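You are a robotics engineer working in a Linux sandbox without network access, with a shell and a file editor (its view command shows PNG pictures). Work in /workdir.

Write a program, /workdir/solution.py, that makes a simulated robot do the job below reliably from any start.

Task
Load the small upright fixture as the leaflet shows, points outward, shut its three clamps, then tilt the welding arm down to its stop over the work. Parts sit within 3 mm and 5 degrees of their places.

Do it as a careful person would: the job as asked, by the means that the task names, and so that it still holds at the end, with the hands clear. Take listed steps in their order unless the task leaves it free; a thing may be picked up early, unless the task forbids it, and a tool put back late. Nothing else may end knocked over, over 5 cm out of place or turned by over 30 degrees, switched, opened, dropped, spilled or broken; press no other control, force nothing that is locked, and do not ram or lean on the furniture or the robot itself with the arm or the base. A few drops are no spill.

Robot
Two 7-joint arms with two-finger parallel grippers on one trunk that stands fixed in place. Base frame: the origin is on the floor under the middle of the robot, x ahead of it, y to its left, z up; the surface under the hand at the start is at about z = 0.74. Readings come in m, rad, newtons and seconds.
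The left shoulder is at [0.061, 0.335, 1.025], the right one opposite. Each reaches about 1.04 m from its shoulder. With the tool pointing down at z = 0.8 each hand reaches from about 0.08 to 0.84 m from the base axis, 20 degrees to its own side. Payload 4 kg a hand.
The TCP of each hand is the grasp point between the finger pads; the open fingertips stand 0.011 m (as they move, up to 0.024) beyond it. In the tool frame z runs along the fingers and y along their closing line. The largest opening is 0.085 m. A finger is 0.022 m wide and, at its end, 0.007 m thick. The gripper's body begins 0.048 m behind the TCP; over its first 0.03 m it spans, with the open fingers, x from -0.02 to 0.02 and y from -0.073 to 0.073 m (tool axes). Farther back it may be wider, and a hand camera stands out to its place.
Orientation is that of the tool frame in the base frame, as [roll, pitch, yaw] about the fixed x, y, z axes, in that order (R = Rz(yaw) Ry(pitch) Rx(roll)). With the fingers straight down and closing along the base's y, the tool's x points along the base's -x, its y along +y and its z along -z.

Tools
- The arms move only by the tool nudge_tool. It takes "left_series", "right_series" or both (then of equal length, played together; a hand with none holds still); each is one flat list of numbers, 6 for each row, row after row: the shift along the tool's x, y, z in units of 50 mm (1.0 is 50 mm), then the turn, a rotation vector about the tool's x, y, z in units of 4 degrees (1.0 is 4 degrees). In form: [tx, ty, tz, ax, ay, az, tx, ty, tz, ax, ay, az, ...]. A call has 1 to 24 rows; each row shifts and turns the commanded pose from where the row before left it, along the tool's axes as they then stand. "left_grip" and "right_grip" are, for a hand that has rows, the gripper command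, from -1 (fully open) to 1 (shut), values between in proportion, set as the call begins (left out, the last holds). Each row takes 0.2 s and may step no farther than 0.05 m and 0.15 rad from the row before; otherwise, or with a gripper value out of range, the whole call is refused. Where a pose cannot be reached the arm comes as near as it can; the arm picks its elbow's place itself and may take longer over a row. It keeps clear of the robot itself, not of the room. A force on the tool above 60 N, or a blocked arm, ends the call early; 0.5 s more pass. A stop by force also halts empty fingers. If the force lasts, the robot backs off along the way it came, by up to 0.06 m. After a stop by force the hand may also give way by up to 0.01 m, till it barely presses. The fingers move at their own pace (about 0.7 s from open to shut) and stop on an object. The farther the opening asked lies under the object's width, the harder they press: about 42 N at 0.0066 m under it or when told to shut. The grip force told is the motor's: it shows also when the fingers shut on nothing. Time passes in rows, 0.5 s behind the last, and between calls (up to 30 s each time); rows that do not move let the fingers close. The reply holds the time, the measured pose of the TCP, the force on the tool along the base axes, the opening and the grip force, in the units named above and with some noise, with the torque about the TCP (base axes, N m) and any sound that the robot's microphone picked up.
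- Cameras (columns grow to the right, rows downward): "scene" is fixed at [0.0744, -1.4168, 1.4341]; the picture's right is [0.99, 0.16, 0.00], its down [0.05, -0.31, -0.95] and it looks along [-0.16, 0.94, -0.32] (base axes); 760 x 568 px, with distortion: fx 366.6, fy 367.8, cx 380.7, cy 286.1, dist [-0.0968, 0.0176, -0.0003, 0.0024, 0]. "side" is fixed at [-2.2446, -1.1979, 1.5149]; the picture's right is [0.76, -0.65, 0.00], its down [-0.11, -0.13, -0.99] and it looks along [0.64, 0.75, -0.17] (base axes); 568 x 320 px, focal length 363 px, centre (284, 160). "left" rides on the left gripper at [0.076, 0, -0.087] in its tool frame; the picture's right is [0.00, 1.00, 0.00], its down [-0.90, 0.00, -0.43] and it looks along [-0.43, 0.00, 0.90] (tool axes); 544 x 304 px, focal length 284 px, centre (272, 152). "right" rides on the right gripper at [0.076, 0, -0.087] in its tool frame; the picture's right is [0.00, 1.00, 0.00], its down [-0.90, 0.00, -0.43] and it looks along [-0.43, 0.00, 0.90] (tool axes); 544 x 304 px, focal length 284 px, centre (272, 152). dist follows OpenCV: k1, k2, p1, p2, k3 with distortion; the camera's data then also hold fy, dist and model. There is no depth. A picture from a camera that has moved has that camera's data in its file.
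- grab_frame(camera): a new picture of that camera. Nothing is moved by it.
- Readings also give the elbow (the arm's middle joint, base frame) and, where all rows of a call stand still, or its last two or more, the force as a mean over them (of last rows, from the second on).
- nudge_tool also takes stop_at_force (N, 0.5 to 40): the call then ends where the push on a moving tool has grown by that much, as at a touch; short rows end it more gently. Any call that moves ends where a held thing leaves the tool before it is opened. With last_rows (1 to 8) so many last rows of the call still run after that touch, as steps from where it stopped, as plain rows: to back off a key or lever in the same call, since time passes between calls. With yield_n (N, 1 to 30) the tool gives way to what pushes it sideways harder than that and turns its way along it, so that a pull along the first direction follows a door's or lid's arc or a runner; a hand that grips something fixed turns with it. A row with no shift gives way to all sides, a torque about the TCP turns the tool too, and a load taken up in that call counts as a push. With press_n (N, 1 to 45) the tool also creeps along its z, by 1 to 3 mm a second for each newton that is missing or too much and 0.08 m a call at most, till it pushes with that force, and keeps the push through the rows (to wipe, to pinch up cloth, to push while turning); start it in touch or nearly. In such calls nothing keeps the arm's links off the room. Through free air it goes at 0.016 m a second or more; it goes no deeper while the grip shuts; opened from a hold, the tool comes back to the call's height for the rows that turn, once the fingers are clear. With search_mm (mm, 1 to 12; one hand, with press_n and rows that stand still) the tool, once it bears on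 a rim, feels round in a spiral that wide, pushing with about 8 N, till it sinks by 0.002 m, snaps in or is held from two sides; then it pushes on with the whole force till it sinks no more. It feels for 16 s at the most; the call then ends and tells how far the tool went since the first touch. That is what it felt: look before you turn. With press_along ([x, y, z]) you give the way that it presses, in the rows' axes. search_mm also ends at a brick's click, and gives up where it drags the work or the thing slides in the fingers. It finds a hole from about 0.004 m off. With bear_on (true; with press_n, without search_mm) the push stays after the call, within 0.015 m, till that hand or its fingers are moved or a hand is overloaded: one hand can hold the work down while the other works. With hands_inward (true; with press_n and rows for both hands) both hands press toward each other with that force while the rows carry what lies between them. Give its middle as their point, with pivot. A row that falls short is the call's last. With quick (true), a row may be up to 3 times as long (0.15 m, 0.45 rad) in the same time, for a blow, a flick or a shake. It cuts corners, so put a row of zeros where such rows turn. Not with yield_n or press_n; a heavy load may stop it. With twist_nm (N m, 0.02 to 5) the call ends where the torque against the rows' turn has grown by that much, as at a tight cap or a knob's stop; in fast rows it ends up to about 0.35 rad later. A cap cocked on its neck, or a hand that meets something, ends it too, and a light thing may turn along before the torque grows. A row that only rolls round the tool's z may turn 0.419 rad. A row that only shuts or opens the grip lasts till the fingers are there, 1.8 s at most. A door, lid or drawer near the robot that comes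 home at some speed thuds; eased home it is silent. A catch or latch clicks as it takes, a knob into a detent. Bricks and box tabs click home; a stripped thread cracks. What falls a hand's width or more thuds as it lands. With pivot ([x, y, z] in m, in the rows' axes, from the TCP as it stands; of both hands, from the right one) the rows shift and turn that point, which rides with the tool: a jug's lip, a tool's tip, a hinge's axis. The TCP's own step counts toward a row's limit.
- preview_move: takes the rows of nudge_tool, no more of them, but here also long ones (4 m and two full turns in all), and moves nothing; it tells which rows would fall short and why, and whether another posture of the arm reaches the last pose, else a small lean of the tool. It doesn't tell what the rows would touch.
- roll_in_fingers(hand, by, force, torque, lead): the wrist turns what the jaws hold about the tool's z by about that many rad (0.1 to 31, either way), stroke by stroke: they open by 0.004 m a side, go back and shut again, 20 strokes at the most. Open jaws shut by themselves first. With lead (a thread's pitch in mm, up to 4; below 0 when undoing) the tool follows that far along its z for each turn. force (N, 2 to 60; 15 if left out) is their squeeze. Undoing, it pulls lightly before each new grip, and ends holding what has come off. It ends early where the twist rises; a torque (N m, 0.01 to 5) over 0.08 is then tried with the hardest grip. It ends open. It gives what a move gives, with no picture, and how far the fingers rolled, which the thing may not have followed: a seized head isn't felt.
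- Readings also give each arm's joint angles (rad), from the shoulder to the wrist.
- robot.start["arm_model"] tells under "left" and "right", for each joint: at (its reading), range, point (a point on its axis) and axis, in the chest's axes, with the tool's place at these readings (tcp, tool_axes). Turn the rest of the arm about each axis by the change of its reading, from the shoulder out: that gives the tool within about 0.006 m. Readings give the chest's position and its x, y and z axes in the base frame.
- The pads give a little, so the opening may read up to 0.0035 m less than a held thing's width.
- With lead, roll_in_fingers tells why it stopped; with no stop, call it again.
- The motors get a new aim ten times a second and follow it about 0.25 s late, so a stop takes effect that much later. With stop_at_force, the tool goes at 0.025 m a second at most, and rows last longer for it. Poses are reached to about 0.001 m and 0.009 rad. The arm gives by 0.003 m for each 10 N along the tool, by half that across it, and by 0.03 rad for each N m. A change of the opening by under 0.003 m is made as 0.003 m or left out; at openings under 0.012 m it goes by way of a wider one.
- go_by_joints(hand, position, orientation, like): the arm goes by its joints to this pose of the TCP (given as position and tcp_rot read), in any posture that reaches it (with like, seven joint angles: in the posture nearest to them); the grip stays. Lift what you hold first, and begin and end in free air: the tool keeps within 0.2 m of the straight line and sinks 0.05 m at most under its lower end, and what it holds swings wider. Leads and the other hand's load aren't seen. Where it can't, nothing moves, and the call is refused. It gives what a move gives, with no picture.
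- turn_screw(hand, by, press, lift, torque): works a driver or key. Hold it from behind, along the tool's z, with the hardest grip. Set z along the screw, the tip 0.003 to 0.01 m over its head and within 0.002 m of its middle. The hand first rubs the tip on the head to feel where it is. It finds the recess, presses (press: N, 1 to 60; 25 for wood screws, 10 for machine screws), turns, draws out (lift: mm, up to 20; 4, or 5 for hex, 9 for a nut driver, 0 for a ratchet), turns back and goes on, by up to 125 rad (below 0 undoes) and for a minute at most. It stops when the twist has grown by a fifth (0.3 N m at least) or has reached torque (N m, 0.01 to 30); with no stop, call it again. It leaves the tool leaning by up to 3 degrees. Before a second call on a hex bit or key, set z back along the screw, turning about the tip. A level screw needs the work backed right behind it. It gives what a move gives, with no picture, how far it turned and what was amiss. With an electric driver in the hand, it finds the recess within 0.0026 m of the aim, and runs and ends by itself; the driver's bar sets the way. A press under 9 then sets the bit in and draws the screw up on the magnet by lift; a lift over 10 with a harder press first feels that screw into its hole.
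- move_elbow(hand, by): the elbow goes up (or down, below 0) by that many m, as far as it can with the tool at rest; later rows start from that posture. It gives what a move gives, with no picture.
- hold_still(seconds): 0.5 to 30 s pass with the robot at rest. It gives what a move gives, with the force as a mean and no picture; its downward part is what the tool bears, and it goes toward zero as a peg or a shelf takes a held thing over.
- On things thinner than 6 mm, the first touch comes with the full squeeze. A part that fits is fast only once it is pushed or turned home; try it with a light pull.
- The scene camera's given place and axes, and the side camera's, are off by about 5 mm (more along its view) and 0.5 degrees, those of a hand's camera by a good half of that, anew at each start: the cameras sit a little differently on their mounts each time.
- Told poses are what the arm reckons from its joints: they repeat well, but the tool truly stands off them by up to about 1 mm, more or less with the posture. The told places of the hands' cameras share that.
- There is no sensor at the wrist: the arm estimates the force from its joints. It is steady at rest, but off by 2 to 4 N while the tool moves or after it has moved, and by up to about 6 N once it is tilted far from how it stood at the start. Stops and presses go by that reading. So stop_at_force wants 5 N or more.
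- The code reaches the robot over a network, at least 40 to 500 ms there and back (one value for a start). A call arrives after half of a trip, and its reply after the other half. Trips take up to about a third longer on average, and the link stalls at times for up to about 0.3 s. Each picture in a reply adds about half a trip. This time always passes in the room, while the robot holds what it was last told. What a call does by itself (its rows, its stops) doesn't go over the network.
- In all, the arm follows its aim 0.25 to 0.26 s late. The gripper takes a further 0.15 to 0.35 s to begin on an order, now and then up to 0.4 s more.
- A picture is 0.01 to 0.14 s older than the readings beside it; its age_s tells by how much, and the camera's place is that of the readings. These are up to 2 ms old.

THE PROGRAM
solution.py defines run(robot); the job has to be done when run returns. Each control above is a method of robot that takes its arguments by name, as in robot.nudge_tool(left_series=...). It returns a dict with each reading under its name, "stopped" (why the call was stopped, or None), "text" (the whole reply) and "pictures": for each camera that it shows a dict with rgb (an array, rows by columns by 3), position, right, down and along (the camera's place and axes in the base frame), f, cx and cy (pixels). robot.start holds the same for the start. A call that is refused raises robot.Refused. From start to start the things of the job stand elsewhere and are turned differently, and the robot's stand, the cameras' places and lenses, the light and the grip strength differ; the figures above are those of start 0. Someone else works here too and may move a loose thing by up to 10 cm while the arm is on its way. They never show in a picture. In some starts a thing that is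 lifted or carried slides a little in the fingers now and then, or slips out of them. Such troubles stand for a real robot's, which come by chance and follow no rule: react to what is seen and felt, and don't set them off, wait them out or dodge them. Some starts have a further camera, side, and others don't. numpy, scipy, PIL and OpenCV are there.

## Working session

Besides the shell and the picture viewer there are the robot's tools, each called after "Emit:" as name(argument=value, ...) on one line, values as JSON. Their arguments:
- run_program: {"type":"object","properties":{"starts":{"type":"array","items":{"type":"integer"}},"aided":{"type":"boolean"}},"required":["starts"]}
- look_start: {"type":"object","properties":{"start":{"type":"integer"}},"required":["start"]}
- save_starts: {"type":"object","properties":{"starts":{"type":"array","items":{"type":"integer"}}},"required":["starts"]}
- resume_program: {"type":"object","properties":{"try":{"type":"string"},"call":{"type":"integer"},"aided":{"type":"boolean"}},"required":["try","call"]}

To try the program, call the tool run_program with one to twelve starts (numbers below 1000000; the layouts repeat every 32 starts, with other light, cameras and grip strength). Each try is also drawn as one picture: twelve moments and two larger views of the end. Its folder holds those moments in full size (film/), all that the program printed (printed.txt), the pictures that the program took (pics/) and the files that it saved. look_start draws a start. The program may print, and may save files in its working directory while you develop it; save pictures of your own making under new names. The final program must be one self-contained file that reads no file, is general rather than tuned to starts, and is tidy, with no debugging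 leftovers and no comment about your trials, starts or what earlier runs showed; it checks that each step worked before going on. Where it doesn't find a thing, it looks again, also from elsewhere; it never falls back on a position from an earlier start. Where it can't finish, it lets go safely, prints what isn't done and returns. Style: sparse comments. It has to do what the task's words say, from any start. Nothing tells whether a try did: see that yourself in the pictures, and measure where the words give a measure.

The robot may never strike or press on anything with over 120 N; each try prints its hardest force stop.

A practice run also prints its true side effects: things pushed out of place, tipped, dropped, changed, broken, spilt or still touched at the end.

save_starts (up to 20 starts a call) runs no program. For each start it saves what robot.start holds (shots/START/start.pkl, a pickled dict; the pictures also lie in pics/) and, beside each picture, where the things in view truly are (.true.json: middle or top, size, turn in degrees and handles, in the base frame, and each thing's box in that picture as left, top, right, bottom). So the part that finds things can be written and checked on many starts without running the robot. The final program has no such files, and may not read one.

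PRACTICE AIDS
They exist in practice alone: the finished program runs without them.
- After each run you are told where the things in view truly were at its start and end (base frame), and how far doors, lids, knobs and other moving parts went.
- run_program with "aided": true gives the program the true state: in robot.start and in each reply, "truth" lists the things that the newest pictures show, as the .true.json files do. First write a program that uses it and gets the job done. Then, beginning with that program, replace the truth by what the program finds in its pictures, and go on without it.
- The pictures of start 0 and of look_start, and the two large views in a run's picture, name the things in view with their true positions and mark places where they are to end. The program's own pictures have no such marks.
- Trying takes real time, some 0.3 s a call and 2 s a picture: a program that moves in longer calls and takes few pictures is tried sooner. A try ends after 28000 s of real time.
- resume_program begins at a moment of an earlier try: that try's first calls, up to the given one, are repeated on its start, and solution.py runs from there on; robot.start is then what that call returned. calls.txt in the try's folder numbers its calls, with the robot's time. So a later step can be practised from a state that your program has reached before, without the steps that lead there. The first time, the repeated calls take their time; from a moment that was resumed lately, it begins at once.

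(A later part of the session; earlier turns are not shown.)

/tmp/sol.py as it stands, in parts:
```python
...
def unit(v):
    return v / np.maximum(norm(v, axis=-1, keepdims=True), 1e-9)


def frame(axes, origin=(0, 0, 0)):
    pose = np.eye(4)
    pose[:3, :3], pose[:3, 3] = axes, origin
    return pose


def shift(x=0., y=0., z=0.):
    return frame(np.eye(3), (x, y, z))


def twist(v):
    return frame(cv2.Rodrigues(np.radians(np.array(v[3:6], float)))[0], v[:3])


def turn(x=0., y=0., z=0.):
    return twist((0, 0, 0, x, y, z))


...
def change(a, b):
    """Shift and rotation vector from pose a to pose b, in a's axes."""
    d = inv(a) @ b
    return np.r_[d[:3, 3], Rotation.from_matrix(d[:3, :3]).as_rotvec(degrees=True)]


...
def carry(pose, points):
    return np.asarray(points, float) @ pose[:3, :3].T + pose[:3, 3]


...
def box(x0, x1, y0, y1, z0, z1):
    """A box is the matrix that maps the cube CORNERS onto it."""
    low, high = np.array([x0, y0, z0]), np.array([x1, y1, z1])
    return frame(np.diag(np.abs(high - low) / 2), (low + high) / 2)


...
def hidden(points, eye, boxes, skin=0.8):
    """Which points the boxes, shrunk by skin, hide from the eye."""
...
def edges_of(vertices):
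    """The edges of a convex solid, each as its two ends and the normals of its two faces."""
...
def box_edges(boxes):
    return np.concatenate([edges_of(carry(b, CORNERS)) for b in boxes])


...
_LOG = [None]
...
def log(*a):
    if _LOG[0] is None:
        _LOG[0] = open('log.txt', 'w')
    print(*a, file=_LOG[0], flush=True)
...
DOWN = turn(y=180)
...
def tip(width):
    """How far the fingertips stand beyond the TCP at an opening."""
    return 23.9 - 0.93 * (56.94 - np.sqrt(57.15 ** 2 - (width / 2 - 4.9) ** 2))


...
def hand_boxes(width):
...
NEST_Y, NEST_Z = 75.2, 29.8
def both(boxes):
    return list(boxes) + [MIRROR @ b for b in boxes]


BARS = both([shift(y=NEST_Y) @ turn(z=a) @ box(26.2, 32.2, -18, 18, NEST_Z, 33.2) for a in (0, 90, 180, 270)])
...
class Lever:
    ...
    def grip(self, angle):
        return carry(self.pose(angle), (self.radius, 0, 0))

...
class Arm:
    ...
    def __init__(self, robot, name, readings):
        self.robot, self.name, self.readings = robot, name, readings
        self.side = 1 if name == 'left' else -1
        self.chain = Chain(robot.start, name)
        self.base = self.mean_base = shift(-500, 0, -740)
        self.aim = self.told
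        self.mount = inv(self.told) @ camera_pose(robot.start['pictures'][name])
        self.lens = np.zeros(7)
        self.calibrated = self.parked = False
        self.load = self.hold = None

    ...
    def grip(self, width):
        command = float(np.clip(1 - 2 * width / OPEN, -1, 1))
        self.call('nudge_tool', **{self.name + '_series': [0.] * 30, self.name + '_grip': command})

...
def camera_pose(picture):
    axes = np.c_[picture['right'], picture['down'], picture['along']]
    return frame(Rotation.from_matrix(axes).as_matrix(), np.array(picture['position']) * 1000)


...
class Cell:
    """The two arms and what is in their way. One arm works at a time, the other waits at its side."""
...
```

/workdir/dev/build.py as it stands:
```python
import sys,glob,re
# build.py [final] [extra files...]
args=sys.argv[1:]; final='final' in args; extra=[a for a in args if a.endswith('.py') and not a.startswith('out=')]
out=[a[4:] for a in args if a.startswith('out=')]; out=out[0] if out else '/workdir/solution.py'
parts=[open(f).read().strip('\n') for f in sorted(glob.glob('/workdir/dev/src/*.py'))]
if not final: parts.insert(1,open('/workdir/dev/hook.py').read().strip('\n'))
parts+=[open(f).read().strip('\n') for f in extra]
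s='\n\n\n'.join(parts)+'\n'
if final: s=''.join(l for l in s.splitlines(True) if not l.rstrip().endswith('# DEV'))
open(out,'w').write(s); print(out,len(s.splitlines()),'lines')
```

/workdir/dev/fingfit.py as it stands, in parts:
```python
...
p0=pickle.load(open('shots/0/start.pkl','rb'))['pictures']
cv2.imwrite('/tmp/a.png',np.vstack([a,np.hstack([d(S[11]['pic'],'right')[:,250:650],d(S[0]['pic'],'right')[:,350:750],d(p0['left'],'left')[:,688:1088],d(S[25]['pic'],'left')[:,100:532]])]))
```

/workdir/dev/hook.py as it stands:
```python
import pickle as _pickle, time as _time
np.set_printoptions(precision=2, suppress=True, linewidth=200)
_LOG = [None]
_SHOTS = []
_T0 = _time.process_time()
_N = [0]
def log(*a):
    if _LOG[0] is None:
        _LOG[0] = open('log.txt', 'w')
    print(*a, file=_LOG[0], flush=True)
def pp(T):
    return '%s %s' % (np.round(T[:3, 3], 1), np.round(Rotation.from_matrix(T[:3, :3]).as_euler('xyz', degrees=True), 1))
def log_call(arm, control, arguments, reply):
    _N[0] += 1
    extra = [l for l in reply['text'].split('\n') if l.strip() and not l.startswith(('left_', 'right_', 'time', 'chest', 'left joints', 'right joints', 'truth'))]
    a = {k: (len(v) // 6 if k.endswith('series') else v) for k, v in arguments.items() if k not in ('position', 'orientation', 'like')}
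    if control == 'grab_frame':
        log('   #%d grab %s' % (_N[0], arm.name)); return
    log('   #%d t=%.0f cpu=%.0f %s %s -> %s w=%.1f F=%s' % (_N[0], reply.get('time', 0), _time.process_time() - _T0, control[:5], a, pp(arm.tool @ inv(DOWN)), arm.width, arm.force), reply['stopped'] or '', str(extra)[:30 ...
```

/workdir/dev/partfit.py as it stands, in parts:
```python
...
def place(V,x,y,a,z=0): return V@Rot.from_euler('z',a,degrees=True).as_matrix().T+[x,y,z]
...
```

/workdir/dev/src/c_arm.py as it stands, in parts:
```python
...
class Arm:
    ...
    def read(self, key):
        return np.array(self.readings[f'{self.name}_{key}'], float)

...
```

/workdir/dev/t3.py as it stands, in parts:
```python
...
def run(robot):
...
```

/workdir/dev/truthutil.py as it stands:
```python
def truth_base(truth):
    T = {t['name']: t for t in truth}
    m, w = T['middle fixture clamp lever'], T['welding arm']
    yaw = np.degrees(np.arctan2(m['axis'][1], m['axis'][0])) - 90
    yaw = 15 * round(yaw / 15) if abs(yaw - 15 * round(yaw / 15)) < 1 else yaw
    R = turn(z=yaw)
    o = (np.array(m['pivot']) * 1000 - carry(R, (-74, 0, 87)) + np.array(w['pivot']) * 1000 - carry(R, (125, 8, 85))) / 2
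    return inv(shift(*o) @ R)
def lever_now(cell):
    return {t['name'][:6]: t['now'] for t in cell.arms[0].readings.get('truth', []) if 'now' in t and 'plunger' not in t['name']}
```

```bash
cd /workdir/dev/src
cat > b2_parts.py <<'EOF'
# ---------------------------------------------------------------- the parts

class Kind:
    """A part's shape, its symmetries, the ways it can rest on the bench and the ways to take hold of it."""

    def __init__(self, name, width, solids, boxes, symmetries, rests, grasps):
        self.name, self.width, self.solids = name, width, [np.array(s, float) for s in solids]
        self.edges = np.concatenate([edges_of(s) for s in solids])
        self.points = np.concatenate(self.solids)
        self.middle = (self.points.min(0) + self.points.max(0)) / 2
        self.boxes, self.symmetries, self.rests = np.array(boxes), symmetries, rests
        self.grasps = [(cost, pose @ shift(z=-tip(width))) for cost, pose in grasps]


class Part:
    def __init__(self, kind, pose):
        self.kind, self.pose, self.slot = kind, pose, None

    @property
    def middle(self):
        return carry(self.pose, self.kind.middle)

    def boxes(self):
        return self.pose @ self.kind.boxes


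def square(half, z):
    return [(a * half, b * half, z) for a in (-1, 1) for b in (-1, 1)]


def rounded(half, cut):
    return [(a * u, b * v) for a in (-1, 1) for b in (-1, 1) for u, v in ((half, half - cut), (half - cut, half))]


def corner_rise(lean):
    """How far the middle of a leaning fingertip stands above its lowest corner."""
    return 11 * abs(np.sin(np.radians(lean)))


def foot_kind():
    grasps = [(abs(lean) / 100, shift(lean / 8, 0, 6.8 + corner_rise(lean)) @ turn(y=-lean) @ DOWN)
              for lean in (-28, -14, 0, 14, 22, 28, 34)]
    return Kind('foot', 18.4, [square(25, 0) + square(25, 5), square(9.2, 5) + square(9.2, 18.7) + square(7, 22)],
                [box(-25, 25, -25, 25, 0, 5), box(-9.2, 9.2, -9.2, 9.2, 5, 22)],
                [turn(z=a) for a in (0, 90, 180, 270)], [np.eye(4)], grasps)


def upright_kind():
    solid = [(x, y, z) for x, y in rounded(12.5, 1.6) for z in (0, 172.5 + y)]
    grasps = [(abs(lean) / 60, turn(z=a) @ shift(lean / 8 - 6, 0, 138) @ turn(y=-lean) @ DOWN)
              for a in (0, 180) for lean in (0, 12, 24)]
    for a, lean, z, flip in itertools.product((0, 90, 180, 270), (50, 62, 75, 90), (55, 80, 105, 130), (0, 180)):
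        grasps.append((abs(z - 105) / 60 + abs(lean - 62) / 80 + flip / 600, turn(z=a)
                       @ shift(10 - corner_rise(90 - lean), 0, z) @ turn(y=-lean) @ DOWN @ turn(z=flip)))
    lying = [shift(-92.5, 0, 12.5) @ turn(y=90) @ turn(z=a) for a in (0, 180, 90, 270)]
    return Kind('upright', 25, [solid], [box(-12.5, 12.5, -12.5, 12.5, 0, 160), box(-12.5, 12.5, -5, 12.5, 160, 173),
                                         box(-12.5, 12.5, 4, 12.5, 173, 185)], [np.eye(4)], lying + [np.eye(4)], grasps)


def cross_kind():
    solid = [(x, y, z) for x, z in rounded(10, 1.4) for y in (-62, 62)]
    grasps = [(abs(y) / 100 + abs(lean) / 60 + (z > -5) * 0.2,
               shift(0, y, z + corner_rise(lean)) @ turn(x=lean) @ turn(z=90) @ DOWN)
              for y in (-50, -40, -32, -24, 0, 24, 36, 50) for lean in (-30, -15, -8, 0, 8, 15, 30) for z in (-7.5, -2)]
    return Kind('cross tube', 20, [solid], [box(-10, 10, -62, 62, -10, 10)],
                [turn(y=a) @ turn(z=b) for a in (0, 90, 180, 270) for b in (0, 180)],
                [shift(z=10) @ turn(z=90)], grasps)


FOOT, UPRIGHT, CROSS = foot_kind(), upright_kind(), cross_kind()
PAD_EDGES = box_edges(both([box(-9.3, 9.3, 42.55, 43.9, -26.3, 10.6), box(-11, 11, 43.85, 49.5, -25.4, 8.3)]))
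EOF
cat > c2_see.py <<'EOF'
# ---------------------------------------------------------------- pictures

class View:
    """A hand camera's picture. 'nudge' corrects its place for the arm's error in this very posture."""

    def __init__(self, arm, picture):
        self.arm, self.told, self.nudge = arm, camera_pose(picture), np.zeros(6)
        self.focal, self.centre = picture['f'], np.array([picture['cx'], picture['cy']]) - 0.5
        self.width = round(arm.width)
        rgb = picture['rgb'].astype(np.float32)
        self.size = rgb.shape[1::-1]
        r, g, b = np.moveaxis(np.log(cv2.GaussianBlur(rgb, (0, 0), 0.8) + 6), 2, 0)
        self.warm, self.pink, self.light = r - b, r - 2 * g + b, g
        r, g, b = np.moveaxis(np.sqrt(rgb + 4), 2, 0) * 18
        self.channels = np.dstack([(r + g + b) / 3, r - b, g - (r + b) / 2])

    @property
    def pose(self):
        return self.arm.mean_base @ self.told @ twist(self.nudge) @ twist(self.arm.lens)

    def project(self, points, lens=None):
        """Pixels of points given in the camera's frame."""
        zoom = 1 + (self.arm.lens if lens is None else lens)[6] / 100
        return points[..., :2] / np.maximum(points[..., 2:], 1) * self.focal * zoom + self.centre

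    def hand_mask(self):
        return hand_mask(self.width, self.size, self.focal, tuple(self.arm.mount.round(2).ravel()))

    def cover(self, solids, grow=0):
        """The pixels that convex solids, given by their corners in the world, cover."""
        mask = np.zeros(self.size[::-1], np.uint8)
        to_camera = inv(self.pose)
        for corners in solids:
            points = carry(to_camera, corners)
            if points[:, 2].min() > 15:
                cv2.fillConvexPoly(mask, cv2.convexHull((self.project(points) * 16).astype(np.int32)), 1, shift=4)
        return cv2.dilate(mask, np.ones((2 * grow + 1, 2 * grow + 1))) > 0

    def flatten(self, image, grid, z):
        """An image laid onto the level plane at height z; zero where the picture doesn't reach."""
        points = carry(inv(self.pose), np.dstack([grid.points, np.full(grid.shape, z)]))
        pixels = self.project(points).clip(-9, 9999).astype(np.float32)
        return cv2.remap(image.astype(np.float32), pixels, None, cv2.INTER_LINEAR)

    def colour(self, name):
        yellow = np.minimum((-self.pink - 0.25) / 0.25, (self.warm - 0.75) / 0.3)
        red = np.minimum((self.pink - 0.4) / 0.3, (self.warm - 0.55) / 0.3)
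        orange = np.minimum((self.warm - 1.1) / 0.3, (0.75 - np.abs(self.pink)) / 0.2)
        return dict(yellow=yellow, red=red, orange=orange)[name].clip(0, 1) * ~self.hand_mask()

    def edge_samples(self, edges, pose, blockers, on_hand=False):
        """Points on the visible edges of a body at a pose in the world, and the edges' directions, in its frame."""
        to_camera = inv(self.pose) @ pose
        eye = inv(to_camera)[:3, 3]
        facing = np.einsum('eki,ei->ek', edges[:, 2:], eye - edges[:, 0]) > 0
        sharp = (edges[:, 2] * edges[:, 3]).sum(1) < 0.5
        ends = carry(to_camera, edges[:, :2])
        counts = (norm(np.diff(self.project(ends), axis=1)[:, 0], axis=1) / 6).clip(0, 90).astype(int)
        counts *= ((facing[:, 0] != facing[:, 1]) | (facing[:, 0] & sharp)) & (ends[..., 2].min(1) > 15)
        k = np.repeat(np.arange(len(edges)), counts)
        along = (np.arange(len(k)) - np.repeat(np.cumsum(counts) - counts, counts) + 0.5) / counts[k]
        points = edges[k, 0] + along[:, None] * (edges[k, 1] - edges[k, 0])
        pixels = self.project(carry(to_camera, points)).round().astype(int)
        keep = ((pixels > 4) & (pixels < np.array(self.size) - 5)).all(1)
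        if not on_hand:
            keep[keep] = ~self.hand_mask()[pixels[keep, 1], pixels[keep, 0]]
        if len(blockers):
            keep[keep] = ~hidden(carry(pose, points[keep]), self.pose[:3, 3], blockers)
        return points[keep], unit(edges[k, 1] - edges[k, 0])[keep]

    def edge_pixels(self, points, ways, reach, shade):
        """The picture's edges next to points in the camera's frame: their pixels, normals and weights."""
        pixels = self.project(points)
        tangents = unit(self.project(points + 0.1 * ways) - pixels)
        normals = tangents[:, ::-1] * (1, -1)
        across, along = np.arange(-reach - 1, reach + 1.01, 0.25), np.linspace(-2.4, 2.4, 5)
        at = pixels[:, None, None] + across[:, None, None] * normals[:, None, None] + along[:, None] * tangents[:, None, None]
        strip = cv2.remap(self.channels, at.reshape(len(at), -1, 2).astype(np.float32), None, cv2.INTER_CUBIC,
                          borderMode=cv2.BORDER_REPLICATE).reshape(*at.shape[:3], 3).mean(2)
        slope, across = norm((strip[:, 4:] - strip[:, :-4]) * (shade, 1, 1), axis=2), across[2:-2]
        inner = slope[:, 1:-1]
        peaks = inner * ((inner >= slope[:, :-2]) & (inner > slope[:, 2:])) * np.exp(-1.2 * (across[1:-1] / reach) ** 2)
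        best, rows = peaks.argmax(1) + 1, np.arange(len(at))
        a, b, c = (slope[rows, best + k] for k in (-1, 0, 1))
        offset = across[best] + (0.125 * (a - c) / np.minimum(a - 2 * b + c, -1e-6)).clip(-0.25, 0.25)
        return pixels + offset[:, None] * normals, normals, ((b - 2.5) / 9).clip(0, 1) * (peaks.max(1) > 0)


@lru_cache(None)
def hand_mask(width, size, focal, mount):
    mount = np.reshape(mount, (4, 4))
    u, v = np.meshgrid(*[(np.arange(0, n, 4) + 2 - n / 2) / focal for n in size])
    rays = carry(mount, 300 * np.stack([u.ravel(), v.ravel(), np.ones(u.size)], 1))
    mask = hidden(rays, mount[:3, 3], hand_boxes(width)[:12], -2.5).reshape(u.shape).astype(np.uint8)
    return cv2.dilate(cv2.resize(mask, size, interpolation=cv2.INTER_NEAREST), np.ones((7, 7))) > 0


class Grid:
    def __init__(self, x0, x1, y0, y1, cell):
        self.origin, self.cell = np.array([x0, y0], float), cell
        self.points = np.moveaxis(np.mgrid[x0:x1:cell, y0:y1:cell], 0, 2).astype(float)
        self.shape = self.points.shape[:2]

    def index(self, points):
        cells = ((np.asarray(points)[..., :2] - self.origin) / self.cell).round().astype(int)
        return tuple(np.moveaxis(cells.clip(0, np.array(self.shape) - 1), -1, 0))


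class Sighting:
    """A body in a view. place(x) gives its pose in the camera's frame and the lens data for the unknowns x."""

    def __init__(self, view, edges, place, blockers=(), shade=1., on_hand=False):
        self.view, self.edges, self.place = view, edges, place
        self.blockers, self.shade, self.on_hand = blockers, shade, on_hand
        self.count = self.support = 0

    def measure(self, x, reach):
        pose = self.place(x)[0]
        self.points, ways = self.view.edge_samples(self.edges, self.view.pose @ pose, self.blockers, self.on_hand)
        self.count = len(self.points)
        if self.count:
            self.found = self.view.edge_pixels(carry(pose, self.points), ways @ pose[:3, :3].T, reach, self.shade)

    def misses(self, x):
        pose, lens = self.place(x)
        return ((self.view.project(carry(pose, self.points), lens) - self.found[0]) * self.found[1]).sum(1)


def align(sightings, spread, reaches, x=None):
    """Fits the unknowns, which are expected within spread of zero, to the pictures' edges."""
    spread = np.array(spread, float)
    x = np.zeros(len(spread)) if x is None else np.array(x, float)
    for reach in reaches:
        for sighting in sightings:
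            sighting.measure(x, reach)
        seen = [s for s in sightings if s.count]
        if not seen:
            break
        weights = np.concatenate([s.found[2] for s in seen])
        miss = np.concatenate([s.misses(x) for s in seen])
        slopes = np.stack([np.concatenate([s.misses(x + 0.01 * e) for s in seen]) - miss for e in np.eye(len(x))], 1) / 0.01
        step = np.zeros(len(x))
        for softness in (0.5, 0.35, 0.25, 0.25):
            weighted = slopes.T * weights / (1 + ((miss + slopes @ step) / (softness * reach)) ** 2)
            step = -np.linalg.solve(weighted @ slopes + np.diag(spread ** -2), weighted @ miss + x / spread ** 2)
        x += step
        for s in seen:
            s.support = np.mean(np.minimum(2 * s.found[2], 1) * (np.abs(s.misses(x)) < 0.9))
    return x


def support(sightings):
    return sum(s.support * s.count for s in sightings) / max(1, sum(s.count for s in sightings))


def spot_fixture(views, levers):
    """The fixture's likeliest pose in the world as it is assumed so far, and its score from 0 to 1."""
    grid, pad = Grid(-480, 560, -800, 800, 4), 45
    marks = [('yellow', (b @ (*(0.6 * k * (b[:3, :3].sum(1) ** 2 > 100)), 1))[:2], 33, 1) for b in BARS for k in (-1, 0, 1)]
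    marks += [('yellow', (13, y), 84, 1) for y in (-20, 0, 20)] + [('yellow', (0, y), 33, -3) for y in (-NEST_Y, NEST_Y)]
    marks += [('yellow', (13, y), z, 1.5) for y in (-60, 60) for z in (140, 170)]
    marks += [('red', lever.grip(0)[:2], round(lever.grip(0)[2]), 4) for lever in levers] + [('orange', (125, 8), 293, 3)]
    layers = {}
    for colour, z in {(m[0], m[2]) for m in marks}:
        layer = np.max([view.flatten(view.colour(colour), grid, z) for view in views], 0)
        layers[colour, z] = cv2.GaussianBlur(cv2.dilate(layer, np.ones((3, 3))), (0, 0), 0.8)
    best = (-1, None)
    for yaw in range(-90, 91, 3):
        score = 0
        for colour, point, z, weight in marks:
            i, j = pad + (turn(z=yaw)[:2, :2] @ point / grid.cell).round().astype(int)
            score = score + weight * layers[colour, z][i:i - 2 * pad, j:j - 2 * pad]
        i, j = np.unravel_index(score.argmax(), score.shape)
        if score[i, j] > best[0]:
            best = (score[i, j], shift(*grid.points[i + pad, j + pad]) @ turn(z=yaw))
    return best[1], best[0] / sum(m[3] for m in marks if m[3] > 0)
EOF
cd /workdir; cat > dev/off.py <<'EOF'
import sys,subprocess,pickle,json,time,glob
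subprocess.run([sys.executable,'/workdir/dev/build.py','out=/tmp/sol.py','/workdir/dev/truthutil.py'],stdout=subprocess.DEVNULL)
sys.path.insert(0,'/tmp')
from sol import *
import sol
sol._LOG[0]=sys.stdout
class R:
    class Refused(Exception): pass
def load_start(s):
    r=R(); r.start=pickle.load(open(f'/workdir/shots/{s}/start.pkl','rb'))
    T={}
    for c in ('scene','right','left','side'):
        try:
            for t in json.load(open(f'/workdir/shots/{s}/pics/000_{c}.true.json'))['things']: T[t['name']+str(t['centre'])]=t
        except FileNotFoundError: pass
    r.truth=list(T.values()); return r
def draw(view,items,sc=2,g=0.7,rgb=None):
    im=cv2.resize((255*(rgb[...,::-1]/255.)**g).astype(np.uint8),None,fx=sc,fy=sc,interpolation=cv2.INTER_CUBIC)
    for edges,pose,bl,col,*oh in items:
        P,_=view.edge_samples(edges,pose,bl,*oh)
        for u,v in (view.project(carry(inv(view.pose)@pose,P))+.5)*sc-.5: cv2.circle(im,(int(round(u)),int(round(v))),1,col,-1)
    return im[::-1,::-1].copy()
def mont(ims,cols,out='/tmp/a.png'):
    h=max(i.shape[0] for i in ims);w=max(i.shape[1] for i in ims); rows=(len(ims)+cols-1)//cols
    M=np.zeros((rows*h,cols*w,3),np.uint8)
    for k,i in enumerate(ims): M[k//cols*h:k//cols*h+i.shape[0],k%cols*w:k%cols*w+i.shape[1]]=i
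    cv2.imwrite(out,M)
EOF
cat > /tmp/t.py <<'EOF'
import sys; sys.path.insert(0,'dev')
from off import *
for s in range(22):
    r=load_start(s); c=Cell(r); t=time.time()
    V=[View(a,r.start['pictures'][a.name]) for a in c.arms]
    T,sc=spot_fixture(V,c.clamps)
    B=inv(T)@c.arms[0].base
    print(s,round(sc,2),change(truth_base(r.truth)@inv(B),np.eye(4)),[round(spot_fixture([v],c.clamps)[1],2) for v in V],round(time.time()-t,1))
EOF
python /tmp/t.py
```

```text
Traceback (most recent call last):
  File "/tmp/t.py", line 2, in <module>
    from off import *
  File "/workdir/dev/off.py", line 4, in <module>
    from sol import *
  File "/tmp/sol.py", line 223, in <module>
    FOOT, UPRIGHT, CROSS = foot_kind(), upright_kind(), cross_kind()
                           ~~~~~~~~~^^
  File "/tmp/sol.py", line 194, in foot_kind
    grasps = [(abs(lean) / 100, shift(lean / 8, 0, 6.8 + corner_rise(lean)) @ turn(y=-lean) @ DOWN)
                                                                                              ^^^^
NameError: name 'DOWN' is not defined
```

```bash
cd /workdir/dev/src; mv a_geom.py 10_geom.py; mv b_model.py 20_model.py; mv b2_parts.py 25_parts.py; mv c_arm.py 30_arm.py; mv c2_see.py 40_see.py; mv d_plan.py 50_plan.py
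python - <<'EOF'
p='40_see.py'; s=open(p).read()
old=s[s.index("    marks = [('yellow', (b @"):s.index("    marks += [('yellow', (13, y), 84")]
s=s.replace(old,"    marks = [('yellow', carry(bar, (0, k, 0))[:2], 33, 1) for bar in BARS for k in (-0.6, 0, 0.6)]\n")
open(p,'w').write(s)
EOF
cd /workdir; python /tmp/t.py
```

```text
0 0.98 [1. 1. 0. 0. 0. 0.] [np.float32(0.88), np.float32(0.61)] 0.5
1 0.87 [ 1. -3.  0.  0.  0.  0.] [np.float32(0.4), np.float32(0.82)] 0.4
2 0.93 [-1.  5.  0.  0.  0.  0.] [np.float32(0.86), np.float32(0.68)] 0.4
3 0.93 [-1. -1.  0.  0.  0.  0.] [np.float32(0.61), np.float32(0.76)] 0.4
4 0.98 [1. 3. 0. 0. 0. 0.] [np.float32(0.96), np.float32(0.59)] 0.4
5 0.92 [ 1. -3.  0.  0.  0.  0.] [np.float32(0.77), np.float32(0.7)] 0.5
6 0.93 [ 1. -3.  0.  0.  0.  0.] [np.float32(0.93), np.float32(0.69)] 0.5
7 0.98 [1. 3. 0. 0. 0. 0.] [np.float32(0.98), np.float32(0.22)] 0.5
8 0.91 [-0.4   4.84  0.    0.    0.    0.  ] [np.float32(0.75), np.float32(0.71)] 0.5
9 0.87 [ 1. -1.  0.  0.  0.  0.] [np.float32(0.67), np.float32(0.61)] 0.5
10 0.93 [-1. -1.  0.  0.  0.  0.] [np.float32(0.72), np.float32(0.81)] 0.5
11 0.97 [ 1. -1.  0.  0.  0.  0.] [np.float32(0.97), np.float32(0.16)] 0.4
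12 0.93 [-1. -3.  0.  0.  0.  0.] [np.float32(0.92), np.float32(0.72)] 0.5
13 0.93 [-1.  3.  0.  0.  0.  0.] [np.float32(0.79), np.float32(0.65)] 0.5
14 0.89 [ 1. -1.  0.  0.  0.  0.] [np.float32(0.77), np.float32(0.69)] 0.5
15 0.99 [-1. -1.  0.  0.  0.  0.] [np.float32(0.92), np.float32(0.85)] 0.5
16 0.93 [-3. -1.  0.  0.  0.  0.] [np.float32(0.84), np.float32(0.73)] 0.5
17 0.93 [-1.  3.  0.  0.  0.  0.] [np.float32(0.9), np.float32(0.74)] 0.4
18 0.9 [-3.  3.  0.  0.  0.  0.] [np.float32(0.86), np.float32(0.54)] 0.4
19 0.93 [3. 1. 0. 0. 0. 0.] [np.float32(0.81), np.float32(0.82)] 0.4
20 0.88 [ 4.94 -1.26  0.    0.    0.   -3.  ] [np.float32(0.81), np.float32(0.78)] 0.4
21 0.93 [1. 1. 0. 0. 0. 0.] [np.float32(0.92), np.float32(0.74)] 0.4
```

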